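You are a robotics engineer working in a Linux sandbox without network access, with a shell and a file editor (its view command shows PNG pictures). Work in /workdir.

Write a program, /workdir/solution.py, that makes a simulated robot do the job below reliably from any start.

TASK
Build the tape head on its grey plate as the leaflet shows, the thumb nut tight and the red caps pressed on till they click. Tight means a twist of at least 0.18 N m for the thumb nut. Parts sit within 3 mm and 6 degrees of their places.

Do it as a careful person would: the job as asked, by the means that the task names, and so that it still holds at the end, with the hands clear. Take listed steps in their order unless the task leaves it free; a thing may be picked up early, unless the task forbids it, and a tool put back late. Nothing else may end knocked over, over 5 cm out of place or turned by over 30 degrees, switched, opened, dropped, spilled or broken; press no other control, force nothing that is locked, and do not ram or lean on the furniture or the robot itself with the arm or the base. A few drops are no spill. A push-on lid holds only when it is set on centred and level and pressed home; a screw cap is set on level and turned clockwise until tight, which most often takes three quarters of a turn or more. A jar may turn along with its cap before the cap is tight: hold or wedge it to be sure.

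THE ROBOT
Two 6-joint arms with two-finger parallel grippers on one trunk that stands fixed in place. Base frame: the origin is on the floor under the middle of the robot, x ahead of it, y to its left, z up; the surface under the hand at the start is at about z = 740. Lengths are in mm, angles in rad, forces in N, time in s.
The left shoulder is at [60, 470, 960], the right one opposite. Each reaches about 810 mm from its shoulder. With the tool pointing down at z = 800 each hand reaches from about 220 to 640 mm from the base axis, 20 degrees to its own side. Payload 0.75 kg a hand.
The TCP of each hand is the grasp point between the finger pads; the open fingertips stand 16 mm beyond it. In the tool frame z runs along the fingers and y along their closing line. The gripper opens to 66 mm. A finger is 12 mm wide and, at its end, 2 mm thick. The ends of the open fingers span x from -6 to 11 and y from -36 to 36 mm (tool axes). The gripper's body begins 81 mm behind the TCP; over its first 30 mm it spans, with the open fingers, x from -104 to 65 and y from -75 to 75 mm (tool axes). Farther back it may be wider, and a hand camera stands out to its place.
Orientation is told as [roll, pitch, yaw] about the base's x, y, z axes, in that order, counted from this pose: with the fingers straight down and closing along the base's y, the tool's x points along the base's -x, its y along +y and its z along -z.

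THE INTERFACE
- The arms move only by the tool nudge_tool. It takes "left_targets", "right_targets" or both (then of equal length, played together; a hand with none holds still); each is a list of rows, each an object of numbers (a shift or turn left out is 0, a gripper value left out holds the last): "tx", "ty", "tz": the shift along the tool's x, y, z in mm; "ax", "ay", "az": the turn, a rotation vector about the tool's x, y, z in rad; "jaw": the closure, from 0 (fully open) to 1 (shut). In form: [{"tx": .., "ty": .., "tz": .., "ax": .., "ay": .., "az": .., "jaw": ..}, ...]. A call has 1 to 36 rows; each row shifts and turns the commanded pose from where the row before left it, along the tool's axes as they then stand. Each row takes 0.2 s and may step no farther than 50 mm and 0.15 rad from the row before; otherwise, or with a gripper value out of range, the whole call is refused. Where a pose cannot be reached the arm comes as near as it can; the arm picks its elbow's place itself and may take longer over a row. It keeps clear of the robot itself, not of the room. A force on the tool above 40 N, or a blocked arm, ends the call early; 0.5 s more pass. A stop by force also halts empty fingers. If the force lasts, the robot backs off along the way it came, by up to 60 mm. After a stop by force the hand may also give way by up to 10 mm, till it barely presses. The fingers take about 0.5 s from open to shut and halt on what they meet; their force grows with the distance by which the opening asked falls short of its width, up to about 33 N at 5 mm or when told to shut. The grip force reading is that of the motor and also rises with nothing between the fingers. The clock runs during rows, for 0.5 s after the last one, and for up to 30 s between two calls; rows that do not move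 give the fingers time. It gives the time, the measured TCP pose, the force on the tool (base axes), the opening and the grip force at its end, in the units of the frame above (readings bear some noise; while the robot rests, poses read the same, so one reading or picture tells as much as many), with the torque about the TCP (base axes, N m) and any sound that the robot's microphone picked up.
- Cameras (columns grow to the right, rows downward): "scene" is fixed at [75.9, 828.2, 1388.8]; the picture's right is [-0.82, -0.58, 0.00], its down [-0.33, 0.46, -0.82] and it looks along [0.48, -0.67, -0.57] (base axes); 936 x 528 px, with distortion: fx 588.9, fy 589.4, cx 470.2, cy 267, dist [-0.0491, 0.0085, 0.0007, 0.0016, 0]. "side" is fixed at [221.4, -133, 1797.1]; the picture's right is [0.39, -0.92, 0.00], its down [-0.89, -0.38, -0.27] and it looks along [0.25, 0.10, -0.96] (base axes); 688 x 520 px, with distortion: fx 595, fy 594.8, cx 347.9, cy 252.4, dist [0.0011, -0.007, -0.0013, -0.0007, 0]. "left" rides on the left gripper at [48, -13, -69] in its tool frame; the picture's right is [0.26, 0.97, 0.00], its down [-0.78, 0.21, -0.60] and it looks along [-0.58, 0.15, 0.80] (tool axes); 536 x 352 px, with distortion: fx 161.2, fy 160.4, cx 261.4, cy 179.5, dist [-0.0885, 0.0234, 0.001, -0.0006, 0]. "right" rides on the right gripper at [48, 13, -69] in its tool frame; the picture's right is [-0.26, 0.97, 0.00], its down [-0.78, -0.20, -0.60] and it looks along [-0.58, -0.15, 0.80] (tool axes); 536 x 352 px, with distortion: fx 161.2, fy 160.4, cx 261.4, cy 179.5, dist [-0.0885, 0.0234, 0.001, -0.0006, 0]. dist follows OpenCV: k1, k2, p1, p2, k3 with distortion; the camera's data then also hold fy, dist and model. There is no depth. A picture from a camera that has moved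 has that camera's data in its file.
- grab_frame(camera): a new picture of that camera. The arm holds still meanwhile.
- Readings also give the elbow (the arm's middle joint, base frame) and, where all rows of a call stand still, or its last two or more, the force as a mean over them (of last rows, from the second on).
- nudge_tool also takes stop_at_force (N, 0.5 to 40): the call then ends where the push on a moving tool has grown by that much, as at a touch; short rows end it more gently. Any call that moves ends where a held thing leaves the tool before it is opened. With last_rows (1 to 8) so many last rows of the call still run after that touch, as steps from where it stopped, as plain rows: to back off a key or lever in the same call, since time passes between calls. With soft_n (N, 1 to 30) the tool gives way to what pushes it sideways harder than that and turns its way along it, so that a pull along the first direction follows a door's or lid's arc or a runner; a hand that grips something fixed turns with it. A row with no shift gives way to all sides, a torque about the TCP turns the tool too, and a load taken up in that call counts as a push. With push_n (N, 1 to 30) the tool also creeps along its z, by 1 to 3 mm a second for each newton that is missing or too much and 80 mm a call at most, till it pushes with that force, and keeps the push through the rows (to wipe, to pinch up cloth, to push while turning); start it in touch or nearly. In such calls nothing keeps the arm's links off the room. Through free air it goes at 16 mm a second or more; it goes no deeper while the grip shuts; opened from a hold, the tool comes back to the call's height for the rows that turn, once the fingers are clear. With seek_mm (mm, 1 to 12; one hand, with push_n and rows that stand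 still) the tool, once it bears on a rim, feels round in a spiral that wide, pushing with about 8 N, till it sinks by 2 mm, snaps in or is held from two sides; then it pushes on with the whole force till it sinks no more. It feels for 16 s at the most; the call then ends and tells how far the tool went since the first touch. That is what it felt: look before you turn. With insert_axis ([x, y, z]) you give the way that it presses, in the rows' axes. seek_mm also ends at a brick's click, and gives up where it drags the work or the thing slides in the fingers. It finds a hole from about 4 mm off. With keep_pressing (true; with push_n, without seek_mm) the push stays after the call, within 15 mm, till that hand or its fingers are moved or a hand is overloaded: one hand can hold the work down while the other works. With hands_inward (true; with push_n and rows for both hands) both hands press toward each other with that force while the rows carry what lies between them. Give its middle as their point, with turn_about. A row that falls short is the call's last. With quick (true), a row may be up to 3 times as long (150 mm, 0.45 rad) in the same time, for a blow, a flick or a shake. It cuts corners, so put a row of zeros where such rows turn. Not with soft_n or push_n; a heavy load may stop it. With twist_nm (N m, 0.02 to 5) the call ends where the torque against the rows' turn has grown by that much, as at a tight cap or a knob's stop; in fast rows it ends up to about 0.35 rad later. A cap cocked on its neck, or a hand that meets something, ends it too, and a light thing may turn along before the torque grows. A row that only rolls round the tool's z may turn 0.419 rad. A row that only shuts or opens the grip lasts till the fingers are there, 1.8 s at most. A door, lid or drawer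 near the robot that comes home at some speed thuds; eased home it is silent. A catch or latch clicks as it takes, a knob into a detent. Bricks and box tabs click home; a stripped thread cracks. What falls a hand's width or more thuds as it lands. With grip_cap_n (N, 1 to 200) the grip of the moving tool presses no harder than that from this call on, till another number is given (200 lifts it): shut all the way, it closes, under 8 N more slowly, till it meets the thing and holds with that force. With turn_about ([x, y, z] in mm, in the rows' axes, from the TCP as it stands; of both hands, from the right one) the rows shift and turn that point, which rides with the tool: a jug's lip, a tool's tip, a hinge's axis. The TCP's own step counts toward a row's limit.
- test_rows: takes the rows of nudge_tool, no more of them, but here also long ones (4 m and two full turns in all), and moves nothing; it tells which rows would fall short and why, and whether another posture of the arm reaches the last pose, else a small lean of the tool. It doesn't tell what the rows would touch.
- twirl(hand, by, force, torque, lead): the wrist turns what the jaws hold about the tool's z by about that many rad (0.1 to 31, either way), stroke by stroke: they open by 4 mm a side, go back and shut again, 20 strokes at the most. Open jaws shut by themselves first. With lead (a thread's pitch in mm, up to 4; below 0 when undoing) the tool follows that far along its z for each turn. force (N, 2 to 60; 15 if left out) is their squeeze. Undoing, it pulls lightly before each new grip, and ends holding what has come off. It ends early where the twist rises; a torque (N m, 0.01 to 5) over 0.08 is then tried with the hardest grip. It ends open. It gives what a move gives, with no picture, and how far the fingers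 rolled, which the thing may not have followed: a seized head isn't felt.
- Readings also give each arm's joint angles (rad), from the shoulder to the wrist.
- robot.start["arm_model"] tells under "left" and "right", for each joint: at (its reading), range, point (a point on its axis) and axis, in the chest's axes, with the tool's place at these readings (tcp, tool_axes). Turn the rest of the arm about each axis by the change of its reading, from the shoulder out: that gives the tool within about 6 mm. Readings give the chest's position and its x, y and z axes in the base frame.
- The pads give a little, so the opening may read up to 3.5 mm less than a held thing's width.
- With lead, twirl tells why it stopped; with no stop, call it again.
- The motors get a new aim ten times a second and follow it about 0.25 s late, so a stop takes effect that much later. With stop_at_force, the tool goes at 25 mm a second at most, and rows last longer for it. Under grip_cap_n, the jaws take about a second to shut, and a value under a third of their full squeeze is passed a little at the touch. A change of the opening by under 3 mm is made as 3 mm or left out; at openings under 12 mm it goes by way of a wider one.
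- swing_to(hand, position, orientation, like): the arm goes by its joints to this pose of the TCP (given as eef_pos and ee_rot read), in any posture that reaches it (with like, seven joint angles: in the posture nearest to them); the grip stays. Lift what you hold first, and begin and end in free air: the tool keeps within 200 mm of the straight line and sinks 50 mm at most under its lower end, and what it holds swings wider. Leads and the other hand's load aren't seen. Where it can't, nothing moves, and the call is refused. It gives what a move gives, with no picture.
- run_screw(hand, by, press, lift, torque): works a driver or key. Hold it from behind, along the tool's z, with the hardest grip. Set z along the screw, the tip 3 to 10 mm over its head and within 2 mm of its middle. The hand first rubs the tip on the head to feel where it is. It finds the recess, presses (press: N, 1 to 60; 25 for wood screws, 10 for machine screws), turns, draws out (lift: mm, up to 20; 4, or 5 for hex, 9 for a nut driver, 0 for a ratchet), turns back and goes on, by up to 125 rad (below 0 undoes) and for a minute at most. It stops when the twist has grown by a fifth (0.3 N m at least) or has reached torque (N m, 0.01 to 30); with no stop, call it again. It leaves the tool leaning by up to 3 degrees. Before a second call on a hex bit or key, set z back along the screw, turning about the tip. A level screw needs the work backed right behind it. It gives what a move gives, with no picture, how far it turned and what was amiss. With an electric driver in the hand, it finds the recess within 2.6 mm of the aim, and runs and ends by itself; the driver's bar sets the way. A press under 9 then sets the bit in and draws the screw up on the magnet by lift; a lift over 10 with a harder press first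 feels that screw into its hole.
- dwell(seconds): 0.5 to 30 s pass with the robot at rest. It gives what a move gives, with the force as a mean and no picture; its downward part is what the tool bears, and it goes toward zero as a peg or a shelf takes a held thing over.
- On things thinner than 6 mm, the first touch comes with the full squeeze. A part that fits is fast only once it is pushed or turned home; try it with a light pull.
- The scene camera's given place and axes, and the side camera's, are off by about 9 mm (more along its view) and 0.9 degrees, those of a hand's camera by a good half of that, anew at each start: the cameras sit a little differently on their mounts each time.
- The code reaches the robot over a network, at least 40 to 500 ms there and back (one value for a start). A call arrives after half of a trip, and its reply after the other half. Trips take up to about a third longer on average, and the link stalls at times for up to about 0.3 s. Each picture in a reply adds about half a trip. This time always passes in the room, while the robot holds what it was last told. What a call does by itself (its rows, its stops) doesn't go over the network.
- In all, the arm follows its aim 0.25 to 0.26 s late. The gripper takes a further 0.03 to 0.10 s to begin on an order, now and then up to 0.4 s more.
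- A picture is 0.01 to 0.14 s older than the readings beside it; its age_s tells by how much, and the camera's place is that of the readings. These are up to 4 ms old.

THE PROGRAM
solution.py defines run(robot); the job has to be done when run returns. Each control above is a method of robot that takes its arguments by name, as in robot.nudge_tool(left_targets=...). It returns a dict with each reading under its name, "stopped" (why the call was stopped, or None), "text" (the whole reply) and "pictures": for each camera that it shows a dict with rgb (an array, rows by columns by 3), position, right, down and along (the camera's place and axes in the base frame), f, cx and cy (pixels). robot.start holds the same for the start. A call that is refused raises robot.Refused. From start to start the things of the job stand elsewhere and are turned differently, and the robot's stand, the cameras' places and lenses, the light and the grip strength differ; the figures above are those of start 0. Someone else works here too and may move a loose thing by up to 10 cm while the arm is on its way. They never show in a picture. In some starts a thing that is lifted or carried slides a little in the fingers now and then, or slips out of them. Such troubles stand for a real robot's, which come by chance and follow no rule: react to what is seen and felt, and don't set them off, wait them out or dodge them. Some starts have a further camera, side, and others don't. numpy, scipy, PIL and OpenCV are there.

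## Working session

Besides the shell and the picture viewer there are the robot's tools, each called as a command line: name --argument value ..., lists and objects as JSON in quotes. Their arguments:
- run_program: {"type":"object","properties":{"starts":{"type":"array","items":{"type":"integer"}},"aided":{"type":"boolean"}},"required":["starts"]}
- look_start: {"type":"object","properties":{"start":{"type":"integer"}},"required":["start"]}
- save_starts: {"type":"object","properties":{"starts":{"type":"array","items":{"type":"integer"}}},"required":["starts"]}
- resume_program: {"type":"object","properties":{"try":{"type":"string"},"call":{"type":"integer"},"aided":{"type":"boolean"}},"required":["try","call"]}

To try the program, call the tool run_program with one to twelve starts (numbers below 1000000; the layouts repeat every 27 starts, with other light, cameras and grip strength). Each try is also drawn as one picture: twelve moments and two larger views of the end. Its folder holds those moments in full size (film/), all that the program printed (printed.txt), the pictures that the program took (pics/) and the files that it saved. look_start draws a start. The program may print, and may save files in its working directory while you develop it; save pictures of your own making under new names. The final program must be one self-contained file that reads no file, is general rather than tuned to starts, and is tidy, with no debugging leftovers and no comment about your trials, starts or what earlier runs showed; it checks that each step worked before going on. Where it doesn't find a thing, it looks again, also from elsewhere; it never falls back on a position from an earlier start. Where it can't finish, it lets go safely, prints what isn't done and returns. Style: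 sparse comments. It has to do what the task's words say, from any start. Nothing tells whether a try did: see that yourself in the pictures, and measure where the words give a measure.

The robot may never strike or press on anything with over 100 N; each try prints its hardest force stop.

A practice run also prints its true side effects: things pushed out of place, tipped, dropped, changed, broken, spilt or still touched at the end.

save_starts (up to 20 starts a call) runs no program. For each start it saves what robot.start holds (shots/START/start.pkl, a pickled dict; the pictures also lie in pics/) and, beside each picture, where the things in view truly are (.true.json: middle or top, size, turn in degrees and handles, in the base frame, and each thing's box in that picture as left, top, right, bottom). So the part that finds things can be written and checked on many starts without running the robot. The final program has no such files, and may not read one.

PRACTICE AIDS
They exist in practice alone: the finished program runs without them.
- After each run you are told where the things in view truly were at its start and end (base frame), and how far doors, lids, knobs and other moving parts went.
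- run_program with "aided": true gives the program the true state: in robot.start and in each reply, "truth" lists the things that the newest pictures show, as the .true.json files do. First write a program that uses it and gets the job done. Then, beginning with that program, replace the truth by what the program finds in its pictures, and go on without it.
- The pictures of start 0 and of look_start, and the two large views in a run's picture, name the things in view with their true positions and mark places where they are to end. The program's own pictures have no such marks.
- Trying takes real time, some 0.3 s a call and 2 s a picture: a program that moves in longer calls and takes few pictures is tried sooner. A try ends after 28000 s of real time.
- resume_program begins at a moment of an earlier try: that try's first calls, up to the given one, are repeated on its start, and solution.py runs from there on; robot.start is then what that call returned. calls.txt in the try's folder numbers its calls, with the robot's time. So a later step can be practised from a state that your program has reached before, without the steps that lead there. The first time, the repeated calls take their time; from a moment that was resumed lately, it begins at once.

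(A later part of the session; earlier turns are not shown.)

```bash
cd /workdir; cat src/e_arm.py src/f_room.py src/g_plan.py
```

```text
# ---------------------------------------------------------------- the arms

UPPER_ARM, FOREARM, WRIST = 305.86, 300.03, 199.75
FLANGE = shift(WRIST) @ turn(Y, np.pi / 2)
DOWN = turn(Y, np.pi)
JOINT_LOW = np.array([-3.0, -1.5, 0.2, -2.9, 0.25, -2.9])
JOINT_HIGH = np.array([3.0, 1.38, 2.85, 2.9, 2.12, 2.9])
MOUNTS = {'left': (48, -12.6, -69.1, -543.6, -418.4, 1264.0), 'right': (48, 12.6, -69.1, -448.3, -582.4, 1758.8)}
ROW_KEYS = ('tx', 'ty', 'tz', 'ax', 'ay', 'az')


def forward(q):
    """The tool's pose from the shoulder. q: yaw, lean of the upper arm, elbow, roll, wrist, twist."""
    return (turn(Z, q[0]) @ turn(Y, q[1] - np.pi / 2) @ shift(UPPER_ARM) @ turn(Y, q[2]) @ shift(FOREARM)
            @ turn(X, q[3]) @ turn(Y, q[4]) @ turn(X, q[5]) @ FLANGE)


def backward(pose):
    pose = pose @ inv(FLANGE)
    x, y, z = pose[:3, 3]
    elbow = np.arccos(np.clip((x * x + y * y + z * z - UPPER_ARM ** 2 - FOREARM ** 2) / (2 * UPPER_ARM * FOREARM), -1, 1))
    yaw = np.arctan2(y, x)
    lean = np.arctan2(np.hypot(x, y), z) - np.arctan2(FOREARM * np.sin(elbow), UPPER_ARM + FOREARM * np.cos(elbow))
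    rest = inv(turn(Z, yaw) @ turn(Y, lean + elbow - np.pi / 2)) @ pose
    return np.array([yaw, lean, elbow, np.arctan2(rest[1, 0], -rest[2, 0]), np.arccos(np.clip(rest[0, 0], -1, 1)),
                     np.arctan2(rest[0, 1], rest[0, 2])])


def jacobian(q):
    """Shift (mm) and turn (rad) of the tool per rad of each joint, in the base's axes."""
    here = forward(q)
    return slopes(forward, q, range(6), shift(*here[:3, 3])) / np.array([1, 1, 1, 1e3, 1e3, 1e3])[:, None]


def weight_levers(q):
    """Roughly the torque (N m) that the arm's own weight puts on each joint."""
    upper, fore = np.sin(q[1]), np.sin(q[1] + q[2])
    hand = fore * np.cos(q[4]) + np.cos(q[1] + q[2]) * np.cos(q[3]) * np.sin(q[4])
    return np.array([0, 7.5 * upper + 4 * fore + 0.7 * hand, 4 * fore + 0.7 * hand,
                     -0.7 * fore * np.sin(q[3]) * np.sin(q[4]),
                     0.7 * (fore * np.cos(q[3]) * np.cos(q[4]) + np.cos(q[1] + q[2]) * np.sin(q[4])), 0])


class Linkage:
    """An arm's joint readings, and the errors that lie between them and the true pose of its tool."""

    RESIDUE = np.array([0.5, 0.5, 0.5, 2, 2, 2])

    def __init__(self, world, name):
        self.world, self.name = world, name
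        self.side = 1 if name == 'left' else -1
        self.shoulder = shift(60, 470 * self.side, 960 - BENCH)
        self.offsets, self.flex, self.stand, self.tip, self.residue, self.mount = groups = [
            world.new_slots(sigmas) for sigmas in ([30] * 6, [0.01, 3, 3, 15, 15, 0.01], [3, 3, 4, 6, 6, 3],
                                                   [1, 0.5, 1, 4, 4, 4], self.RESIDUE, [5, 5, 5, 6, 6, 6])]
        self.slots = np.concatenate(groups)
        self.jaws = Body(None, world.new_slots(np.full(6, 0.01)), self)
        self.looked_from = None

    def read(self, reply):
        """Blends the joint angles with the tool's pose, as both readings bear noise."""
        angles = np.array(reply[self.name + '_joint angles'])[[0, 1, 3, 4, 5, 6]]
        q = angles * (-self.side, 1, 1, -self.side, 1, -self.side) + (0, 0.1955, -0.1957, 0, -0.0005, 0)
        told = shift(*reply[self.name + '_eef_pos']) @ shift(z=-BENCH)
        told[:3, :3] = Rotation.from_euler('xyz', reply[self.name + '_ee_rot']).as_matrix() @ DOWN[:3, :3]
        self.told = told = inv(self.shoulder) @ told
        here, noise = forward(q), np.array([0.2, 0.2, 0.2, 1e-3, 1e-3, 1e-3])
        miss = np.r_[told[:3, 3] - here[:3, 3], as_six(told @ inv(here))[3:] / 1000] / noise
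        rates = jacobian(q) / noise[:, None]
        self.q = q + np.linalg.solve(rates.T @ rates + np.eye(6) / 5e-4 ** 2, rates.T @ miss)
        self.opening = reply[self.name + '_gripper_width']
        self.wedges, self.loops = fingers(self.opening)
        self.jaws.kind = Kind('fingers', 'finger', self.wedges)

    def bend(self, state, q):
        return (state[self.offsets] + state[self.flex] * weight_levers(q)) / 1000

    def pose_at(self, state, q=None):
        q = self.q if q is None else q
        return (self.shoulder @ change(state[self.stand]) @ forward(q + self.bend(state, q))
                @ change(state[self.tip] + state[self.residue]))

    def camera_at(self, state):
        return self.pose_at(state) @ change(state[self.mount] * (1, 1, 1, 0, 0, 0)) @ change(MOUNTS[self.name]) \
            @ change(state[self.mount] * (0, 0, 0, 1, 1, 1))

    def joints_for(self, pose):
        state = self.world.state
        q = backward(inv(self.shoulder @ change(state[self.stand])) @ pose @ inv(change(state[self.tip] + state[self.residue])))
        return q - self.bend(state, q - self.bend(state, q))

    def age(self):
        """The part of the error that no model explains holds only near where it was seen."""
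        here = forward(self.q)
        moved = as_six(inv(self.looked_from) @ here) if self.looked_from is not None else np.zeros(6)
        keep = 0.85 * np.exp(-norm(moved[:3]) / 150 - norm(moved[3:]) / 700)
        self.world.loosen(self.residue, self.RESIDUE * np.sqrt(1 - keep ** 2), keep)
        self.looked_from = here


class Stopped(Exception):
    """A move ended early."""


class Arm(Linkage):
    """Moves a linkage. Its joints are soft, so each is aimed past its goal by its sag and friction."""

    FRICTION = np.array([3, 10, 7, 2, 4, 3]) / 1000
    SAG = np.array([0, 1.7, 1.8, 0, 0, 0]) / 1000
    STIFFNESS = np.array([100, 240, 230, 40, 110, 20.0])

    def __init__(self, robot, world, name):
        super().__init__(world, name)
        self.robot, self.held = robot, None
        self.trim = np.array([-self.FRICTION, self.FRICTION])
        self.take(robot.start)
        self.aim = self.told

    @property
    def pose(self):
        return self.world.pose(self)

    def take(self, reply):
        self.read(reply)
        self.reply, self.force = reply, np.array(reply[self.name + '_force'])

    def swing(self, q):
        """An absolute move in free air, after which the commanded pose is known again."""
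        aim = forward(q - self.SAG * weight_levers(q))
        goal = shift(z=BENCH) @ self.shoulder @ aim
        like = np.insert((q - (0, 0.1955, -0.1957, 0, 0, 0)) * (-self.side, 1, 1, -self.side, 1, -self.side), 2, 0)
        self.take(self.robot.swing_to(
            hand=self.name, position=goal[:3, 3].tolist(), like=like.tolist(),
            orientation=Rotation.from_matrix(goal[:3, :3] @ DOWN[:3, :3]).as_euler('xyz').tolist()))
        self.aim = aim

    def send(self, rows, **options):
        self.take(self.robot.nudge_tool(**{self.name + '_targets': rows}, **options))
        if self.reply['stopped']:
            self.aim = self.told
            raise Stopped(self.reply['stopped'])

    def follow(self, path, push=0.0, learn=True):
        """Runs through joint positions, a row each, and ends pushing down with push (N)."""
        sense, last, rows = np.zeros(6), self.q, []
        for q in [*path, path[-1]]:
            sense, last = np.clip(sense + (q - last) / 1.5e-3, -1, 1), q
            extra = ((1 - sense) * self.trim[0] + (1 + sense) * self.trim[1]) / 2 - self.SAG * weight_levers(q)
            if push:
                extra = extra - jacobian(q)[Z] / 1000 * push / self.STIFFNESS
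            goal, start = forward(q + extra), self.aim
            whole = as_six(inv(start) @ goal)
            count = 1 + int(max(norm(whole[:3]) / 45, norm(whole[3:]) / 140))
            for k in range(count):
                aim = start @ change(whole * (k + 1) / count)
                step = as_six(inv(self.aim) @ aim) / (1, 1, 1, 1e3, 1e3, 1e3)
                rows.append(dict(zip(ROW_KEYS, step.tolist())))
                self.aim = aim
        for first in range(0, len(rows), 36):
            self.send(rows[first:first + 36])
        if learn:
            miss = np.clip(path[-1] - self.q, -0.015, 0.015) * (np.abs(sense) > 0.6)
            self.trim += miss * np.where(np.array([sense < 0, sense > 0]), 0.8, 0.3)
            band = np.clip((self.trim[1] - self.trim[0]) / 2, 0.3 * self.FRICTION, 2.5 * self.FRICTION)
            lead = np.where(sense > 0, self.trim[1] - band, self.trim[0] + band)
            self.trim = np.array([lead - band, lead + band])

    def slide(self, goal, step=4.0, **options):
        """A straight move of the tool, by step (mm) a row."""
        start = self.pose
        whole = as_six(inv(start) @ goal)
        count = 1 + int(max(norm(whole[:3]), norm(whole[3:]) / 6) / step)
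        self.follow([self.joints_for(start @ change(whole * (k + 1) / count)) for k in range(count)], **options)

    def settle(self, goal, within=0.4, tries=4):
        for _ in range(tries):
            miss = goal[:3, 3] - self.pose[:3, 3]
            if norm(miss * (1, 1, 0.5)) < within and norm(as_six(inv(goal) @ self.pose)[3:]) < 15 * within:
                break
            self.slide(goal)

    def grip(self, opening, **options):
        self.send([{'jaw': float(np.clip(1 - opening / 66, 0, 1))}], **options)

    def view(self):
        self.age()
        return View(self.robot.grab_frame(camera=self.name)['pictures'][self.name])


# ---------------------------------------------------------------- keeping clear

def stance(place, heading, lean):
    """The tool at a place, turned to a heading and leaning that way about its closing line."""
    return shift(*place) @ turn(Z, heading) @ turn(Y, -lean) @ DOWN


def heading_of(pose):
    return np.arctan2(-pose[0, 1], pose[1, 1])


class Room:
    """The obstacles as they are known now, for one hand with a given opening and load."""

    def __init__(self, job, arm, opening, load=None, ignore=()):
        world = job.world
        self.arm, self.wall, self.front = arm, job.wall, job.front
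        self.cloud = np.vstack([carry(world.pose(body), body.kind.skin) for body in world.bodies
                                if body not in ignore and not isinstance(body.parent, Arm)] + [[(0, 0, -999)]])
        wedges, loops = fingers(round(opening))
        self.solids = [(s, 2.0) for s in wedges] + [(s, 5.0) for s in loops] + [(s, 12.0) for s in HAND]
        self.corners = np.vstack([solid.skin for solid, _ in self.solids])
        self.margins = np.concatenate([[margin] * len(solid.skin) for solid, margin in self.solids])
        self.load = load

    def spare(self, tool, loaded=True):
        """The least room (mm) left beyond the margins, up to 25."""
        corners = carry(tool, self.corners)
        room = min(25, np.min(self.wall - 8 - corners[:, X] - self.margins),
                   np.min(np.where(self.margins > 2, corners[:, Z] - self.margins, 25)))
        near = carry(inv(tool), self.cloud)
        near = near[norm(near - (0, 0, -100)) < 215]
        if len(near):
            room = min(room, *(solid.gap(near).min() - margin for solid, margin in self.solids))
            if self.load and loaded:
                kind, pose = self.load
                local = carry(inv(pose), near)
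                room = min(room, *(solid.gap(local).min() - 4 for solid in kind.solids))
        return room

    def reaches(self, tool):
        q = self.arm.joints_for(tool)
        return bool(np.all(q > JOINT_LOW) and np.all(q < JOINT_HIGH))

    def route(self, start, goal):
        """Tool poses from start to goal: up, across and down, as low and direct as is clear."""
        turning = Rotation.from_matrix(start[:3, :3].T @ goal[:3, :3]).as_rotvec() * 1000
        allowed = min(0, self.spare(start), self.spare(goal)) - 1
        a, b, best = start[:3, 3], goal[:3, 3], None
        options = itertools.product((0, 20, 45, 75, 110, 160), (0, 50, 110, 180))
        for rise, back in sorted(options, key=lambda option: option[0] + 1.5 * option[1]):
            top = max(a[Z], b[Z]) + rise
            ends = [np.array([p[X] - back, p[Y], top]) for p in (a, b)]
            stops = [(a, 0), ((*a[:2], top), 0), (ends[0], 0), (ends[1], 1), ((*b[:2], top), 1), (b, 1)]
            poses = []
            for (p, u), (r, v) in zip(stops, stops[1:]):
                length = max(norm(np.subtract(r, p)), (v - u) * norm(turning) / 5)
                count = int(np.ceil(length / 20 - 0.02))
                for t in np.arange(1, count + 1) / max(count, 1):
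                    poses.append(start @ change(np.r_[0, 0, 0, turning * (u + t * (v - u))]))
                    poses[-1][:3, 3] = np.add(p, t * np.subtract(r, p))
            room = 25
            for pose in poses:
                apart = min(norm(pose[:2, 3] - a[:2]), norm(pose[:2, 3] - b[:2]))
                room = min(room, self.spare(pose) - min(6, apart / 5) if self.reaches(pose) else -99)
                if best and room <= best[0] or room < -30:
                    break
            else:
                best = room, poses + [goal]
            if room >= allowed:
                break
        return best[1] if best and best[0] > allowed - 6 else None


# ---------------------------------------------------------------- choosing how to hold a part

LEANS = (0.0, 0.15, 0.3, 0.45, 0.6, 0.75, 0.9)
SPINS = (0.0, 0.3, -0.3, 0.6, -0.6, 0.95, -0.95, 1.3, -1.3, 1.7, -1.7)


class Grasp:
    """A way to hold a part; tool is the tool's pose in a frame at the part's foot, facing its heading."""

    def __init__(self, arm, kind, lean, variant):
        self.arm, self.kind, self.lean = arm, kind, lean
        self.across = kind is WIPER and variant < 0
        self.width = 14 if self.across else kind.width
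        self.opening = min(66, self.width + 2 * kind.play)
        floor = 3.4 if kind is DISC else 0
        height = max(kind.grip_height, floor + 2 + kind.depth * np.cos(lean) + 5 * np.sin(lean))
        self.tool = stance((0, kind.aside * variant, height), 0, lean) @ shift(0 if kind is NUT else -2, 0, kind.depth - 16)

    def at(self, place, heading):
        return shift(*place[:3, 3]) @ turn(Z, heading) @ self.tool

    def headings(self, place):
        """Headings to try, each with how far it is turned from the arm's own direction."""
        outward = np.arctan2(*(place[:2, 3] - self.arm.shoulder[:2, 3])[::-1])
        if self.kind is not WIPER:
            return [(outward + spin, spin) for spin in SPINS]
        spin = wrap(np.arctan2(place[1, 0], place[0, 0]) + self.across * np.pi / 2 - outward, np.pi)
        return [(outward + s, s) for s in (spin, spin - np.copysign(np.pi, spin)) if abs(s) < 2.2]

    def best_heading(self, room, place, rises):
        """(cost, heading) for the part at place, and lifted from there by each of the rises."""
        best = np.inf, None
        for heading, spin in self.headings(place):
            cost = 0.6 * spin ** 2 + (self.lean - 0.15) ** 2
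            tools = [shift(z=rise) @ self.at(place, heading) for rise in rises]
            q = np.array([self.arm.joints_for(tool) for tool in tools])
            if np.any(q < JOINT_LOW + (0, 0, 0.22, 0, 0.1, 0)) or np.any(q > JOINT_HIGH - 0.05):
                continue
            cost += 5 * max(0, 0.95 - q[:, 2].min()) ** 2 + 5 * max(0, 0.7 - q[:, 4].min()) ** 2
            if cost < best[0]:
                spare = min(room.spare(tool) for tool in tools)
                if spare > -2:
                    best = min(best, (cost + 1.5 * (max(0, 12 - spare) / 12) ** 2, heading), key=lambda pair: pair[0])
        return best


def grasps(arms, kind, upright=False):
    variants = (1, -1) if kind in (ROLL, WIPER) else (1,)
    return [Grasp(arm, kind, lean, variant) for arm in arms for lean in LEANS[:1 if upright else None] for variant in variants]
```

```bash
cd /workdir; cat src/j_job.py; cat dev/harness.py dev/expE.py dev/lib.py dev/common.py dev/mo.py
```

```text
# ---------------------------------------------------------------- the job

class Retry(Exception):
    """A step went wrong in a way that a new attempt may mend."""


class Job:
    def __init__(self, robot):
        self.robot, self.world = robot, World()
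        self.arms = [Arm(robot, self.world, name) for name in ('left', 'right')]
        self.sites, self.plate, self.wall, self.front = leaflet_steps(), None, 2000.0, 0.0
        self.active = None

    def place_of(self, site, height=None):
        pose = self.world.pose(self.plate) @ shift(*site.at, site.seat if height is None else height)
        return pose @ turn(Z, np.pi / 2) if site.kind is WIPER else pose

    def loose(self, kind=None):
        return [body for body in self.world.bodies if body.kind in PARTS and not body.parent and kind in (None, body.kind)]

    # ---- seeing

    def look(self, arm):
        view = arm.view()
        return self.world.learn(view, arm, self.world.bodies)

    # ---- moving

    def home(self, arm):
        return stance((270, 400 * arm.side, 230), 0, 0)

    def use(self, arm):
        """Only one arm is over the work at a time."""
        if self.active not in (None, arm):
            other, self.active = self.active, None
            self.travel(other, self.home(other))
            arm.take(other.reply)
        self.active = arm

    def travel(self, arm, goal):
        load = (arm.held.kind, inv(arm.pose) @ self.world.pose(arm.held)) if arm.held else None
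        route = Room(self, arm, arm.opening, load).route(arm.pose, goal)
        if route is None:
            raise Retry('no clear way')
        arm.follow([arm.joints_for(pose) for pose in route])

    def tool_for(self, arm, place, heading):
        """The tool's pose that stands the held part upright at place."""
        return shift(*place[:3, 3]) @ turn(Z, heading) @ inv(self.world.pose(arm.held)) @ arm.pose

    # ---- planning

    def rate(self, options, place, rises, ignore):
        rooms = {}
        for grasp in options:
            key = grasp.arm, grasp.opening
            rooms[key] = rooms.get(key) or Room(self, *key, ignore=ignore)
            cost, heading = grasp.best_heading(rooms[key], place, rises)
            if heading is not None:
                yield grasp, (cost, heading)

    def free_spots(self, part):
        plate, radius = self.world.pose(self.plate)[:2, 3], part.kind.radius
        cloud = Room(self, self.arms[0], 66, ignore=[part]).cloud
        cloud = cloud[cloud[:, Z] < 60, :2]
        spots = np.array(list(itertools.product(np.arange(self.front + radius + 14, plate[X] + 60, 12),
                                                np.arange(-240, 240, 15.0))))
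        room = np.array([norm(cloud - spot).min() for spot in spots]) - radius
        reach = np.max([norm(spots - arm.shoulder[:2, 3]) - 30 * (arm.side < 0) for arm in self.arms], 0)
        cost = np.where(room > 6, reach + 3 * np.maximum(0, 35 - room) + 3 * np.maximum(0, self.front + radius + 35 - spots[:, X]), np.inf)
        chosen = []
        for k in np.argsort(cost):
            if np.isfinite(cost[k]) and len(chosen) < 8 and all(norm(spots[k] - other) > 35 for other in chosen):
                chosen.append(spots[k])
        return chosen

    def plan(self, part, site):
        """The grasp and heading to pick a part up, and the place and heading to bring it to."""
        kind, here = part.kind, self.world.pose(part)
        lift = site.entry - site.seat
        options = grasps(self.arms, kind)
        picks = dict(self.rate(options, here, (0, 45), [part]))
        fitting = [grasp for grasp in options if kind is not NUT or grasp.lean == 0]
        ends = dict(self.rate(fitting, self.place_of(site), (10 * (kind is ROLL), lift / 2 + 5, lift + 20),
                              [part] + [s.part for s in self.sites if kind is ROLL]))
        plans = [(picks[grasp][0] + ends[grasp][0], grasp, picks[grasp][1], None, ends[grasp][1])
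                 for grasp in picks if grasp in ends]
        if min([plan[0] for plan in plans], default=np.inf) > 3:
            for spot, facing in itertools.product(self.free_spots(part), np.arange(4) * np.pi / 4):
                if kind is not WIPER and facing:
                    continue
                place = shift(*spot) @ turn(Z, facing)
                there = dict(self.rate({*picks, *ends}, place, (0, 45), [part]))
                onward = min([there[grasp][0] + ends[grasp][0] for grasp in ends if grasp in there], default=np.inf)
                plans += [(picks[grasp][0] + there[grasp][0] + onward + 1.5, grasp, picks[grasp][1], place, there[grasp][1])
                          for grasp in picks if grasp in there and np.isfinite(onward)]
        return min(plans, key=lambda plan: plan[0], default=(np.inf,))

    # ---- handling

    def pick(self, part, grasp, heading):
        arm, world = grasp.arm, self.world
        self.use(arm)

        def goal(rise):
            place = world.pose(part)
            facing = heading
            if part.kind is WIPER:
                facing += wrap(np.arctan2(place[1, 0], place[0, 0]) - heading, np.pi / 2)
            return shift(z=rise) @ grasp.at(place, facing)

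        arm.grip(grasp.opening)
        self.travel(arm, goal(45))
        world.loosen(part.slots, 2 * STANDING)
        self.look(arm)
        for rise in (20, 8):
            arm.slide(goal(rise))
        self.look(arm)
        arm.slide(goal(3))
        arm.settle(goal(0), 0.7)
        arm.grip(0)
        if not -5 < arm.opening - grasp.width < 2.5 and part.kind is not GUIDE:
            raise Retry('missed it')
        hold = inv(arm.pose) @ shift(*world.pose(part)[:3, 3]) @ turn(Z, heading_of(arm.pose))
        hold[Y, 3] = (inv(grasp.tool))[Y, 3]
        if grasp.across:
            hold = hold @ turn(Z, -np.pi / 2)
        world.put(part, arm.pose @ hold, (1.5, 0.2, 0.5, 4, 15, 3), arm)
        arm.held = part
        arm.slide(shift(z=20) @ arm.pose)
        self.look(arm)

    def release(self, arm, grasp, pose, sigmas, parent=None, rise=30):
        part, arm.held = arm.held, None
        arm.grip(grasp.opening)
        self.world.put(part, pose, sigmas, parent)
        arm.slide(shift(z=rise) @ arm.pose, step=6)
        return self.look(arm)

    def set_down(self, grasp, place, heading):
        arm, world = grasp.arm, self.world
        heading -= grasp.across * np.pi / 2
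        self.travel(arm, shift(z=20) @ self.tool_for(arm, place, heading))
        self.look(arm)
        for rise in (8, 3, 0, -1):
            arm.slide(shift(z=rise) @ self.tool_for(arm, place, heading), learn=rise > 0)
        self.release(arm, grasp, shift(*world.pose(arm.held)[:2, 3]) @ turn(Z, heading), (2, 2, 0.02, 0.05, 0.05, 30 if grasp.kind is WIPER else 0.05), rise=45)

    def insert(self, grasp, site, heading):
        arm, world, kind = grasp.arm, self.world, site.kind
        part = arm.held
        heading -= grasp.across * np.pi / 2

        def over(height):
            return self.tool_for(arm, self.place_of(site, height), heading)

        def miss(height):
            pose = world.pose(part)
            return np.r_[pose[:3, 3] - self.place_of(site, height)[:3, 3], pose[:2, 2] * 1000]

        self.travel(arm, over(site.entry + 20))
        self.look(arm)
        for rise in (12, 7, 4):
            arm.slide(over(site.entry + rise), step=3)
        self.look(arm)
        arm.settle(over(site.entry + 2))
        print('aligned', miss(site.entry + 2))
        end = site.seat + 8 * (kind is ROLL)
        heights = [h for h in site.entry - np.array([1, 4, 8, 13, 19, 27, 40, 55, 70]) if h > end + 2] + [end, end - 1.5]
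        for height in heights:
            arm.slide(over(height), step=3, learn=False)
            print(height, miss(height), arm.force)
            if miss(height)[Z] > 3:
                break
        if kind is CAP:
            for push in (5, 10, 15, 20, 25, 30):
                arm.follow([arm.joints_for(over(world.pose(part)[Z, 3] - 1))], push=push, learn=False)
                print(push, miss(site.seat), arm.force)
                if 'click' in arm.reply['text']:
                    break
            self.look(arm)
            arm.follow([arm.q], learn=False)
        if kind is NUT:
            self.look(arm)
            arm.held = None
            for _ in range(5):
                arm.take(self.robot.twirl(hand=arm.name, by=20, force=15, torque=0.25, lead=1.25))
                print(arm.q, arm.pose[:3, 3] - self.place_of(site)[:3, 3], arm.opening)
                world.put(part, self.place_of(site), (0.1, 0.1, 5, 1, 1, 0.05), self.plate)
                self.look(arm)
                if 'tight' in arm.reply['text'] or 'twist' in arm.reply['text']:
                    break
            arm.aim = arm.told
            arm.held = part
        self.release(arm, grasp, self.place_of(site), (0.2, 0.2, 2, 3, 3, 0.05), self.plate, rise=site.entry - site.seat + 20)
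        if kind is NUT:
            arm.swing(arm.joints_for(shift(-20, 0, 20) @ arm.pose))
        print('seated', world.state[part.slots])
        site.part = part

    def fill(self, site):
        for _ in range(3):
            plans = [(self.plan(part, site), part) for part in self.loose(site.kind)]
            (cost, grasp, heading, spot, last_heading), part = min(plans, key=lambda pair: pair[0][0])
            print('PLAN', site.kind.name, cost, grasp.arm.name, grasp.lean, grasp.across, heading, None if spot is None else spot[:2, 3], last_heading)
            self.pick(part, grasp, heading)
            if spot is None:
                return self.insert(grasp, site, last_heading)
            self.set_down(grasp, spot, last_heading)


import pickle, time, os
np.set_printoptions(precision=2,suppress=True,linewidth=190)
NAMES={'brake ring':RING,'reel hub':HUB,'amber tape roll':ROLL,'clamp disc':DISC,'spacer sleeve':SLEEVE,'thumb nut':NUT,'guide roller':GUIDE,'pinch roller':PINCH,'retaining cap':CAP,'felt wiper':WIPER,'tape head plate':PLATE}
class Rec:
    def __init__(s,robot): s.r=robot; s.start=robot.start; s.Refused=robot.Refused; s.n=0; s.f=open('log.pkl','wb'); s.put(('start',{},robot.start)); s.truth=robot.start.get('truth')
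    def put(s,x): pickle.dump(x,s.f); s.f.flush()
    def __getattr__(s,n):
        def f(**k):
            r=getattr(s.r,n)(**k); s.n+=1; s.put((n,k,r))
            if r.get('truth'): s.truth=r['truth']
            extra=[l for l in r.get('text','').split('\n') if l and not l.startswith(('left_','right_','time_s','chest')) and 'joints allow' not in l]
            if extra and n!='grab_frame': print('   <%d %s>'%(s.n,n),' | '.join(extra)[:400])
            return r
        return f
def draw(view,tracks,k=2):
    im=cv2.resize(np.clip(view.rgb,0,255).astype(np.uint8),None,fx=k,fy=k,interpolation=cv2.INTER_CUBIC)
    for t in tracks.values():
        for u,g in zip(t.pixels,t.good): cv2.circle(im,tuple(np.round((u*k+(k-1)/2)*4).astype(int)),2,(255,0,255) if g else (255,255,0),-1,cv2.LINE_AA,2)
    return im[::-1,::-1]

def spy(J,r):
    W=J.world; learn=W.learn
    def f(v,a,bodies):
        before=a.pose; tr=learn(v,a,bodies); d=as_six(inv(before)@a.pose)
        print(r.n,'look',a.name,d,' '.join(f'{b.kind.name.split()[-1]}:{t.size:.0f}/{t.match:.2f}' for b,t in tr.items()))
        if a.held: print('     held',W.state[a.held.slots],'w',a.opening,W.pose(a.held)[:3,3]+[0,0,740+a.held.kind.height/2],[(t['centre'],t['tilt']) for t in r.truth or [] if NAMES.get(t['name']) is a.held.kind])
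        cv2.imwrite(f'o{r.n:04d}.jpg',draw(v,tr)[...,::-1])
        pickle.dump(dict(n=r.n,hand=a.name,camera=a.camera_at(W.state),tool=a.pose,opening=a.opening,bodies=[(id(b),b.kind.name,W.pose(b),'held' if isinstance(b.parent,Arm) else 'on' if b.parent else 'free') for b in W.bodies]),r.g); r.g.flush()
        return tr
    W.learn=f; r.g=open('poses.pkl','wb')
def run(robot):
    r=Rec(robot); J=Job(r); W=J.world; L,R=J.arms; spy(J,r)
    for a in (L,R): W.learn(View(r.start['pictures'][a.name]),a,[a.jaws])
    for t in r.start['truth']:
        if t['name'] in NAMES:
            k=NAMES[t['name']]; yaw=np.radians(t['yaw']) if k is WIPER else 0
            b=W.add(k,shift(*t['centre'][:2])@turn(Z,yaw),np.array([2,2,.02,.05,.05,20 if k in(WIPER,PLATE) else .05]))
            if k is PLATE: J.plate=b
        elif t['name']=='leaflet' and 0<t['centre'][1]<250:
            W.add(LEAFLET,shift(*t['centre'][:2])@turn(Z,np.radians(t['yaw']+90))@shift(-72.5),np.array([4,4,.5,.05,10,20]))
    c=W.pose(J.plate)[:3,3]; J.wall=c[0]+248; J.front=c[0]-180
    for a in (L,R): a.swing(a.joints_for(J.home(a)))
    for a,ps in ((R,(((330,-260,200),.3,.3),((c[0]-110,c[1]-150,140),.6,.3),((c[0]-60,c[1]-300,130),.3,.3))),(L,(((330,260,200),-.5,.3),((c[0]-90,c[1]+90,150),-.5,.3),((c[0]-90,c[1]+20,140),0,0)))):
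        J.use(a)
        for p in ps: J.travel(a,stance(*p)); J.look(a)
    for s in J.sites: J.fill(s)
    J.travel(J.active,J.home(J.active))
import glob,sys,os
os.environ.setdefault('OPENBLAS_NUM_THREADS','1')
exec(compile(''.join(open(f).read() for f in sorted(glob.glob('/workdir/src/[a-y]_*.py'))),'src','exec'))
import common as C, pickle, time
np.set_printoptions(precision=2,suppress=True,linewidth=190)
NAMES={'brake ring':RING,'reel hub':HUB,'amber tape roll':ROLL,'clamp disc':DISC,'spacer sleeve':SLEEVE,'thumb nut':NUT,'guide roller':GUIDE,'pinch roller':PINCH,'retaining cap':CAP,'felt wiper':WIPER,'tape head plate':PLATE}
def draw(view,tracks,k=2):
    im=cv2.resize(np.clip(view.rgb,0,255).astype(np.uint8),None,fx=k,fy=k,interpolation=cv2.INTER_CUBIC)
    for t in tracks.values():
        for u,g in zip(t.pixels,t.good): cv2.circle(im,tuple(np.round((u*k+(k-1)/2)*4).astype(int)),2,(255,0,255) if g else (255,255,0),-1,cv2.LINE_AA,2)
    return im[::-1,::-1]
import json,pickle,numpy as np
def truth(s):
    out={}
    for c in ['scene','side','left','right']:
        try: T=json.load(open(f'/workdir/shots/{s}/pics/000_{c}.true.json'))['things']
        except FileNotFoundError: continue
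        for t in T:
            out[(t['name'],tuple(t['centre']))]=t
    return list(out.values())
def start(s): return pickle.load(open(f'/workdir/shots/{s}/start.pkl','rb'))
import cv2
def project(pic,P):
    P=np.asarray(P,float); d=P-np.asarray(pic['position'])
    x=d@np.asarray(pic['right']); y=d@np.asarray(pic['down']); z=d@np.asarray(pic['along'])
    x=x/z;y=y/z; r2=x*x+y*y; k1,k2,p1,p2,k3=pic['dist']
    k=1+k1*r2+k2*r2*r2+k3*r2**3
    return np.stack([pic['f']*(x*k+2*p1*x*y+p2*(r2+2*x*x))+pic['cx'],pic['fy']*(y*k+p1*(r2+2*y*y)+2*p2*x*y)+pic['cy']],-1)
def ortho(pic,o,u,v,w,h):
    jj,ii=np.meshgrid(np.arange(w),np.arange(h))
    P=np.asarray(o,float)+jj[...,None]*np.asarray(u,float)+ii[...,None]*np.asarray(v,float)
    m=project(pic,P).astype(np.float32)
    return cv2.remap(pic['rgb'],m[...,0],m[...,1],cv2.INTER_CUBIC)
def save(n,im): cv2.imwrite('/workdir/v/'+n+'.png',im[...,::-1])
def montage(ims,n):
    ims=list(ims)
    while len(ims)%n: ims.append(np.zeros_like(ims[0]))
    return np.vstack([np.hstack(ims[i:i+n]) for i in range(0,len(ims),n)])
def load(path):
    p=json.load(open(path+'.json')); p={k:(np.array(v) if isinstance(v,list) else v) for k,v in p.items()}
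    p['rgb']=cv2.imread(path+'.png')[...,::-1].copy(); return p
def shots(run):
    L=pickle.load(open(f'/workdir/runs/{run}/log.pkl','rb')); out=[]; last=None
    for n,k,r in L:
        if 'time_s' in r: last=r
        if n=='grab_frame':
            h=k['camera']; p=dict(r['pictures'][h]); p['hand']=h; p['read']=last; p['truth']=r.get('truth'); out.append(p)
    return out
def virt(p,target,size,mmpp):
    "view of the picture looking straight at target, upright, mmpp at the target's distance"
    t=np.array(target,float); d=t-p['position']; d/=np.linalg.norm(d)
    u=np.cross(d,[0,0,1.]); u/=np.linalg.norm(u); v=np.cross(d,u)
    return ortho(p,t-(u+v)*size*mmpp/2,u*mmpp,v*mmpp,size,size)
import sys,cv2,numpy as np
from common import *
run=sys.argv[1]; ims=[cv2.imread(f'/workdir/runs/{run}/o{int(k):04d}.jpg')[100:660,260:800,::-1] for k in sys.argv[2:]]
save('a',montage(ims,3))
```

```bash
cd /workdir; cat runs/009_start1/printed.txt | cut -c1-330 | tail -150
```

```text
85.5 [ 1.46  0.08  1.4  -4.96  0.98] [ 0.6 -2.5  4.4]
79.5 [ 0.97  0.75  0.94 -4.67  0.79] [ 1.7 -1.6  4.2]
71.5 [ 1.53  0.17  2.58 -5.6   4.8 ] [ 1.5 -1.9  4.4]
58.5 [ 1.62  0.22  2.13 -5.56 -0.54] [0.7 0.7 6. ]
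43.5 [ 1.55  0.08  2.07 -6.88 -0.79] [ 1.5 -2.4  4.3]
28.5 [ 1.24 -0.03  2.05 -6.88  1.53] [ 1.5 -1.9  3.3]
14 [ 1.66  0.26  2.38 -4.45 -2.14] [-3.   4.6  4.5]
12.5 [ 1.71  0.05  1.46 -7.41  3.64] [ 2.3 -1.4  3.9]
50 look left [-0.21 -0.48 -0.37  0.68 -0.94 -0.37] ring:44/0.86 hub:20/0.80 roll:62/0.83 disc:30/0.67 nut:1/0.00 cap:33/0.62 cap:23/0.51 plate:203/0.86 leaflet:60/0.53
seated [-0.01 -0.05 -0.96 -0.04 -0.01  0.  ]
PLAN reel hub 0.4380342712388251 left 0.0 False -0.47204845575620724 None -0.7245511521295891
53 look left [-0.07  0.24  0.14 -0.06  1.56 -0.81] hub:87/0.97 plate:7/0.39 leaflet:39/0.93
56 look left [-0.31  0.22  0.12  0.09  0.41 -0.94] hub:90/0.79 plate:10/0.48 leaflet:16/0.90
61 look left [ 0.01  0.09  0.06 -0.26 -0.16 -0.56] hub:83/0.80 leaflet:23/0.78
     held [ 0.35 -0.04 -0.18  0.64 -5.53 -0.01] w 22.8 [337.83 328.42 778.36] [([338.0, 328.0, 778.0], 0)]
63 look left [-0.33 -0.02  0.42  2.06  0.18 -0.88] hub:82/0.76 roll:95/0.81 roller:41/0.83 plate:58/0.92 leaflet:43/0.76
     held [ 0.37 -0.05 -0.19  0.89 -5.92 -0.01] w 22.8 [433.68 137.5  873.61] [([434.0, 137.0, 874.0], 0)]
67 look left [ 0.   -0.1  -0.12 -0.   -0.45  0.29] hub:82/0.84 roll:85/0.83 roller:27/0.80 plate:58/0.93 leaflet:43/0.62
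     held [ 0.37 -0.05 -0.22  1.19 -5.44 -0.  ] w 22.8 [434.13 138.12 858.84] [([434.0, 138.0, 859.0], 0)]
aligned [ 0.08 -0.29 -0.13 -1.33  1.54]
97.5 [ 0.18 -0.27  1.66 -1.55  1.68] [ 0.4 -1.2  2.9]
94.5 [ 0.35 -0.41  1.06 -1.63  1.76] [ 0.7 -1.2  2.9]
90.5 [ 0.62 -0.78  1.86 -1.55  1.79] [ 0.7 -2.2  3.9]
85.5 [-0.12  0.    1.29 -0.21  0.55] [ 0.9 -1.7  2.3]
79.5 [-0.02  0.08  1.3  -0.87 -0.78] [ 1.1 -1.7  2.1]
71.5 [ 0.26 -0.04  2.28 -0.73 -0.66] [ 1.4 -0.8  3.5]
58.5 [ 0.39 -0.12  1.23  1.11 -2.24] [ 0.8 -0.7  2.8]
43.5 [-0.03  0.26  0.43  3.4  -4.45] [ 0.5 -0.7  3.7]
28.5 [-0.06  0.15  0.7   5.13 -5.82] [-0.2 -0.3  1.5]
24 [ 0.32  0.12  0.63  5.26 -5.91] [-0.1  0.1  4.6]
22.5 [ 0.26  0.27  1.63  0.69 -1.37] [ 5.3 -4.4 -1.5]
82 look left [-0.21  0.14  0.18  0.75 -0.51 -1.51] hub:74/0.83 roll:98/0.80 roller:40/0.78 plate:137/0.94 leaflet:65/0.70
seated [-0.06  0.1  -0.3  -0.95 -1.5  -0.  ]
PLAN tape roll 1.2151489847902126 left 0.3 False 0.46767032217220417 None -0.7247329825143967
85 look left [ 0.07 -0.07 -0.09  0.34  0.45 -0.14] roll:119/0.90
88 look left [-0.01  0.05 -0.17 -0.82 -0.15  0.34] roll:132/0.81
93 look left [-0.01  0.    0.02  0.02 -0.06  0.04] roll:142/0.70
     held [-0.65 -0.01 -0.17 -0.19 -6.21 -0.08] w 17.1 [580.75 399.48 771.55] [([582.0, 399.0, 771.0], 0)]
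95 look left [-0.16 -0.16  0.19  0.42 -1.58 -0.61] hub:84/0.74 roll:131/0.54 sleeve:2/0.75 roller:41/0.82 wiper:46/0.56 plate:115/0.80 leaflet:59/0.64
     held [-0.63 -0.03 -0.23 -0.55 -6.33 -0.04] w 17.1 [431.91 138.26 825.83] [([432.0, 138.0, 826.0], 1)]
99 look left [ 0.21 -0.13  0.06 -0.37 -0.04  1.68] hub:68/0.77 roll:131/0.60 roller:24/0.90 wiper:43/0.64 plate:157/0.77 leaflet:62/0.61
     held [-0.64 -0.04 -0.26 -0.78 -6.48  0.  ] w 17.1 [435.52 137.53 812.61] [([436.0, 138.0, 813.0], 0)]
aligned [-0.6   0.24  0.05  3.01 -1.72]
52 [ 1.   -0.42  0.39 -6.52  3.7 ] [ 1.2 -1.8  2.1]
49 [-0.68 -0.34 -0.43  2.39  2.57] [-8.5  5.2  0.1]
45 [ 1.09 -0.97  0.88 -6.    8.4 ] [ 0.3 -2.   2.2]
40 [-0.11  0.4   0.03  1.6   2.67] [-4.3  3.4  1.8]
35 [ 0.94 -0.29 -0.32 -2.34  5.04] [-0.4  1.5  1.7]
33.5 [ 0.8  -0.11  0.96 -1.71  4.53] [-0.4  1.9  2.4]
112 look left [-0.23 -0.41  0.28  0.31  0.77 -1.25] hub:55/0.23 roll:102/0.66 roller:6/0.93 wiper:34/0.54 plate:179/0.78 leaflet:60/0.55
seated [ 0.11  0.26  1.   -1.5   0.07  0.  ]
PLAN clamp disc 2.4843163648276074 right 0.75 False 0.9644022150092916 None 0.7183763418819165
116 look right [ 2.77 -0.63  1.02  1.98  7.27  2.78] hub:13/0.55 roll:14/0.29 disc:117/0.79 roller:51/0.77 wiper:51/0.54 nut:20/0.84 cap:28/0.75 cap:25/0.85 plate:66/0.65 leaflet:29/0.26
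119 look right [-0.38 -0.15 -0.26 -1.88 -1.82  0.75] disc:109/0.62 roller:60/0.59 wiper:31/0.23 cap:22/0.49 plate:9/0.78 leaflet:17/0.00
124 look right [-0.34 -0.03 -0.22 -0.05 -1.11  0.73] hub:7/0.30 roll:7/0.53 disc:98/0.81 roller:40/0.67 wiper:43/0.44 nut:5/0.59 cap:25/0.42 cap:11/0.80 plate:51/0.55 leaflet:11/0.33
     held [ 0.43  0.12  0.03  0.41 -8.93  0.01] w 28.7 [ 544.   -282.73  762.94] [([543.0, -283.0, 763.0], 0)]
126 look right [-0.09 -0.56  0.43  1.24  1.71 -1.86] hub:16/0.29 roll:85/0.84 disc:98/0.71 plate:85/0.89 leaflet:32/0.54
     held [ 0.45  0.13 -0.01  0.71 -8.28  0.01] w 28.7 [432.24 139.   867.04] [([433.0, 139.0, 866.0], 1)]
130 look right [ 0.25  0.14  0.16 -0.47  0.91 -0.63] hub:13/0.27 roll:95/0.86 disc:98/0.85 plate:89/0.80 leaflet:30/0.64
     held [ 0.48  0.13 -0.03  0.79 -8.62 -0.01] w 28.7 [434.44 137.13 847.08] [([435.0, 137.0, 846.0], 0)]
aligned [-0.05  0.29 -0.64 -0.11 -3.24]
97.5 [-1.44 -0.51 -2.59  0.64  5.63] [ -9.3 -15.8   0.6]
94.5 [ 0.68  0.1   0.02 -2.54  2.21] [ -9.7 -18.2   1. ]
90.5 [-0.28  0.76 -0.17 -1.67 -2.63] [1.8 5.4 2.6]
85.5 [ 0.61  0.46  2.22 -8.18  0.15] [1.  2.1 3.5]
79.5 [-0.23  0.5   2.53 -5.44 -2.71] [1.  2.6 2.9]
71.5 [-0.    0.41  2.11 -4.22  1.15] [-3.9 -8.5  2.9]
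58 [-0.62 -0.41  1.23 -2.03  3.47] [ -6.5 -12.4   4.9]
56.5 [-0.3   0.68  2.76 -1.9   2.45] [-11.9 -21.7   4.3]
145 look right [-0.26  0.02 -0.21  0.04  0.73  0.08] roll:85/0.61 disc:77/0.69 plate:106/0.84 leaflet:53/0.74
seated [-0.06 -0.14  0.7  -0.13 -0.77 -0.  ]
PLAN spacer sleeve 2.1576426227732903 right 0.0 False 0.5543124881874834 [304.1 -30. ] 1.0642962201691815
148 look right [ 0.61 -0.12 -0.05  1.21  0.89  0.54] sleeve:37/0.84 roller:14/0.42 roller:46/0.72 roller:61/0.98 wiper:25/0.27 cap:44/0.81 cap:24/0.85 leaflet:1/0.00
151 look right [-0.26  0.   -0.17  0.75 -0.25  0.01] sleeve:35/0.86 roller:52/0.72 roller:62/0.79 cap:25/0.59 cap:28/0.87 leaflet:0/0.00
156 look right [-0.07  0.11 -0.3   0.21 -0.08 -0.35] sleeve:25/0.76 roller:50/0.79 roller:62/0.90 cap:48/0.68 cap:6/0.73 plate:16/0.08
     held [ 0.31 -0.04  0.07  0.06  0.26 -0.  ] w 21.0 [ 415.25 -250.91  767.33] [([415.0, -251.0, 767.0], 0)]
158 look right [-0.23  0.39 -0.1  -0.12  0.41 -0.79] hub:18/0.23 roll:32/0.60 disc:23/0.56 sleeve:25/0.71 wiper:63/0.34 cap:42/0.71 cap:9/0.63 plate:20/0.08 leaflet:8/0.16
     held [ 0.33 -0.07  0.05  0.19  2.52 -0.  ] w 21.0 [303.05 -30.31 765.64] [([303.0, -30.0, 765.0], 1)]
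165 look right [-0.21  0.23 -0.2   0.36 -0.71  0.16] hub:26/0.31 roll:52/0.61 disc:49/0.86 sleeve:36/1.00 wiper:102/0.69 cap:36/0.62 cap:41/0.63 plate:98/0.46 leaflet:16/0.18
PLAN spacer sleeve 0.6201912027198436 left 0.15 False -1.1142888711594996 None -0.7248176955338196
169 look left [-0.24  0.18  0.65  1.11 -0.39 -0.52] hub:23/0.59 roll:16/0.35 sleeve:36/0.97 roller:32/0.92 wiper:56/0.60 nut:6/0.31 cap:20/0.67 plate:151/0.45 leaflet:0/0.00
172 look left [-0.02 -0.15 -0.08  0.33 -0.28  0.47] sleeve:32/0.93 roller:34/0.83 wiper:64/0.64 nut:7/0.22 cap:22/0.51 plate:66/0.35
177 look left [-0.23 -0.21 -0.2   0.38  0.03  0.43] sleeve:24/0.70 wiper:63/0.69 cap:22/0.55 plate:97/0.39
     held [ 0.03 -0.    0.05  0.12 -2.05  0.  ] w 20.6 [304.08 -27.42 757.96] [([304.0, -27.0, 758.0], 1)]
179 look left [ 0.07  0.17  0.26  1.27 -0.29 -0.32] hub:52/0.77 roll:102/0.61 disc:112/0.53 sleeve:24/0.65 roller:32/0.89 wiper:8/0.07 plate:123/0.93 leaflet:59/0.83
     held [ 0.    0.01  0.02  0.05 -0.49  0.  ] w 20.6 [437.65 139.31 865.72] [([438.0, 139.0, 866.0], 0)]
183 look left [ 0.16  0.28  0.31 -0.13 -0.03  0.34] hub:54/0.85 roll:93/0.58 disc:104/0.62 sleeve:24/0.60 roller:17/0.55 plate:126/0.83 leaflet:56/0.74
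     held [-0.03  0.01  0.03  0.01 -0.87  0.  ] w 20.6 [434.15 138.89 846.54] [([434.0, 139.0, 847.0], 0)]
aligned [ 0.08 -0.19  0.05 -2.61 -2.83]
97.5 [-0.88 -1.68  0.33  3.21  2.13] [ 1.6 -1.2  3.1]
94.5 [-0.21 -0.78  0.67  2.12  1.08] [ 1.9 -0.8  2.9]
90.5 [ 0.2  -1.14  0.79  1.74  1.45] [ 1.5 -1.3  3.3]
85.5 [ 0.37 -1.38  1.01  1.44  1.83] [ 2.1 -1.1  3.4]
79.5 [ 0.95 -1.07  1.91  0.49  1.14] [ 1.9 -1.3  4.7]
74 [ 1.92 -0.69  4.77 -3.64  3.06] [-0.3  0.6  9.4]
195 look left [-0.18 -0.33  0.06  0.96 -0.35  0.07] hub:55/0.77 roll:111/0.63 disc:125/0.69 sleeve:30/0.96 roller:33/0.82 plate:126/0.83 leaflet:74/0.77
seated [ 0.05  0.08 -0.28 -0.2   0.12 -0.  ]
PLAN thumb nut 4.534129650944061 right 0.75 False -0.2959584201298839 [308.2  60. ] 0.5328272184506432
199 look right [-0.04 -0.84  0.31  1.93  0.82 -0.36] roller:80/0.59 nut:34/0.87
202 look right [-0.1  -0.42 -0.09  0.33  1.17  0.18] roller:74/0.56 nut:28/0.78
209 look right [-0.12 -0.23 -0.01 -0.17  0.26  0.35] roller:74/0.61 nut:22/0.93
     held [-0.36 -0.   -0.19 -0.3  -4.46 -0.  ] w 28.3 [ 631.12 -295.24  760.63] [([631.0, -295.0, 761.0], 1)]
211 look right [-0.26  0.21  0.3  -0.73 -0.42 -0.94] hub:4/0.92 roll:33/0.60 disc:26/0.72 sleeve:7/0.90 roller:12/0.89 nut:22/0.55 cap:22/0.52 cap:16/0.39 plate:97/0.48 leaflet:2/0.00
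     held [-0.31  0.01 -0.19 -0.45 -6.67  0.  ] w 28.3 [307.3   60.28 769.5 ] [([308.0, 61.0, 769.0], 0)]
218 look right [-0.15  0.17 -0.22  0.27 -0.15 -0.07] hub:16/0.23 roll:27/0.77 disc:40/0.85 sleeve:11/0.70 roller:32/0.64 wiper:6/0.00 nut:34/0.91 cap:26/0.56 cap:19/0.46 plate:166/0.43 leaflet:20/0.62
PLAN thumb nut 0.06532072587912899 left 0.0 False -1.0229715656561462 None -0.7250327443574112
222 look left [ 0.36 -0.44  0.03  0.69  1.14 -0.48] hub:40/0.59 roll:48/0.25 disc:43/0.73 sleeve:9/0.09 roller:17/0.61 wiper:52/0.64 nut:40/0.97 cap:19/0.59 cap:18/0.68 cap:16/0.74 plate:177/0.66 leaflet:15/0.14
225 look left [-0.09 -0.17  0.09  0.1  -0.11 -0.07] hub:23/0.05 roll:23/0.00 disc:7/1.00 roller:16/0.74 wiper:60/0.60 nut:38/0.91 cap:21/0.54 cap:20/0.48 cap:17/0.62 plate:140/0.40 leaflet:12/0.05
231 look left [-0.04 -0.07 -0.05  0.34  0.03  0.41] hub:28/0.13 roll:28/0.04 disc:11/0.56 roller:16/0.51 wiper:59/0.65 nut:28/0.74 cap:20/0.65 cap:17/0.70 plate:90/0.44 leaflet:12/0.14
     held [ 0.27  0.04 -0.01 -0.14  0.91  0.  ] w 28.3 [308.35  61.96 764.24] [([308.0, 62.0, 765.0], 0)]
233 look left [-0.17  0.47  0.12 -0.22 -0.96  0.34] hub:36/0.72 roll:67/0.55 disc:93/0.73 sleeve:15/0.92 roller:32/0.85 nut:28/0.83 plate:117/0.86 leaflet:55/0.81
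     held [ 0.28  0.05 -0.11 -0.32  2.18  0.  ] w 28.3 [435.46 140.66 867.85] [([435.0, 141.0, 868.0], 0)]
237 look left [0.34 0.22 0.11 0.19 0.56 0.23] hub:32/0.72 roll:68/0.55 disc:91/0.73 sleeve:0/0.00 roller:20/0.56 nut:28/0.70 plate:107/0.82 leaflet:52/0.85
     held [ 0.28  0.04 -0.16 -0.49  2.99  0.  ] w 28.3 [434.24 137.74 851.67] [([434.0, 138.0, 852.0], 0)]
aligned [ 1.44 -0.82  1.65 -3.36  2.94]
97.5 [-0.2   0.03 -0.9   3.19 -1.06] [ 2.2 -0.5  4.1]
94.5 [-0.15  0.36  0.74  1.14 -0.51] [ 2.7 -2.4  2.6]
90.5 [ 0.61  0.54  2.47 -0.88  1.27] [-0.7  0.9  8.2]
86 [ 0.64  0.54  6.71 -1.73  1.89] [-0.5  0.2 16.5]
246 look left [ 0.01 -0.27  0.06  0.65 -0.53  0.09] hub:30/0.60 roll:68/0.48 disc:89/0.64 roller:7/0.36 nut:28/0.57 plate:104/0.80 leaflet:53/0.76
     held [ 0.32  0.04 -0.19 -0.35  2.62  0.01] w 28.3 [435.22 138.12 841.15] [([435.0, 138.0, 842.0], 0)]
   <247 twirl> fingers rolled: 5.76 | strokes: 9
[-0.75  0.82  1.15  0.04  1.16  2.53] [-0.87 -0.48 28.1 ] 44.4
248 look left [ 0.2  -0.1  -0.08 -0.2   0.52 -0.11] hub:28/0.78 roll:85/0.51 disc:101/0.64 roller:15/0.86 wiper:87/0.73 nut:37/0.58 cap:12/0.00 cap:14/0.44 plate:232/0.87 leaflet:24/0.00
   <249 twirl> fingers rolled: 1.466 | strokes: 3
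[-0.75  0.87  1.15  0.05  1.11  2.7 ] [ 2.33 -4.06  1.63] 65.8
250 look left [ 0.12 -0.28  0.01  0.72 -1.22  0.48] hub:32/0.81 roll:72/0.55 disc:92/0.62 roller:58/0.78 wiper:27/0.27 nut:38/0.78 plate:200/0.90 leaflet:8/0.00
   <251 twirl> fingers rolled: 2.077 | strokes: 4 | stopped: the arm has no room for the strokes
[-0.75  0.86  1.17  0.05  1.1   3.06] [-1.59  1.14  0.87] 29.0
252 look left [-0.34  0.18  0.02  0.71  0.    0.58] hub:25/0.67 roll:62/0.77 disc:83/0.74 nut:38/0.75 plate:147/0.82 leaflet:34/0.03
   <253 twirl> fingers rolled: 0.052 | strokes: 3 | stopped: the arm has no room for the strokes
[-0.76  0.86  1.18  0.07  1.1   3.06] [-3.01  0.84  0.18] 29.0
254 look left [ 0.09 -0.31  0.07  0.79 -0.56 -0.35] hub:23/0.58 roll:64/0.64 disc:82/0.65 nut:38/0.66 plate:135/0.85 leaflet:35/0.14
   <255 twirl> fingers rolled: 0.052 | strokes: 3 | stopped: the arm has no room for the strokes
[-0.77  0.86  1.18  0.09  1.09  3.05] [-2.52  0.57  0.39] 29.0
256 look left [-0.21 -0.08 -0.05  0.12 -0.62  0.28] hub:24/0.60 roll:64/0.57 disc:83/0.71 nut:35/0.76 plate:130/0.81 leaflet:36/0.24
259 look left [ 0.07  0.07 -0.17 -1.49  0.3  -1.17] hub:27/0.67 roll:89/0.59 disc:114/0.69 nut:38/0.56 plate:148/0.87 leaflet:43/0.34
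seated [-0.09  0.1   5.31 -0.48 -0.48  0.  ]
Traceback (most recent call last):
  File "solution.py", line 1043, in run
    for s in J.sites: J.fill(s)
                      ~~~~~~^^^
  File "solution.py", line 990, in fill
    (cost, grasp, heading, spot, last_heading), part = min(plans, key=lambda pair: pair[0][0])
    ^^^^^^^^^^^^^^^^^^^^^^^^^^^^^^^^^^^^^^^^^^
ValueError: not enough values to unpack (expected 5, got 1)
```

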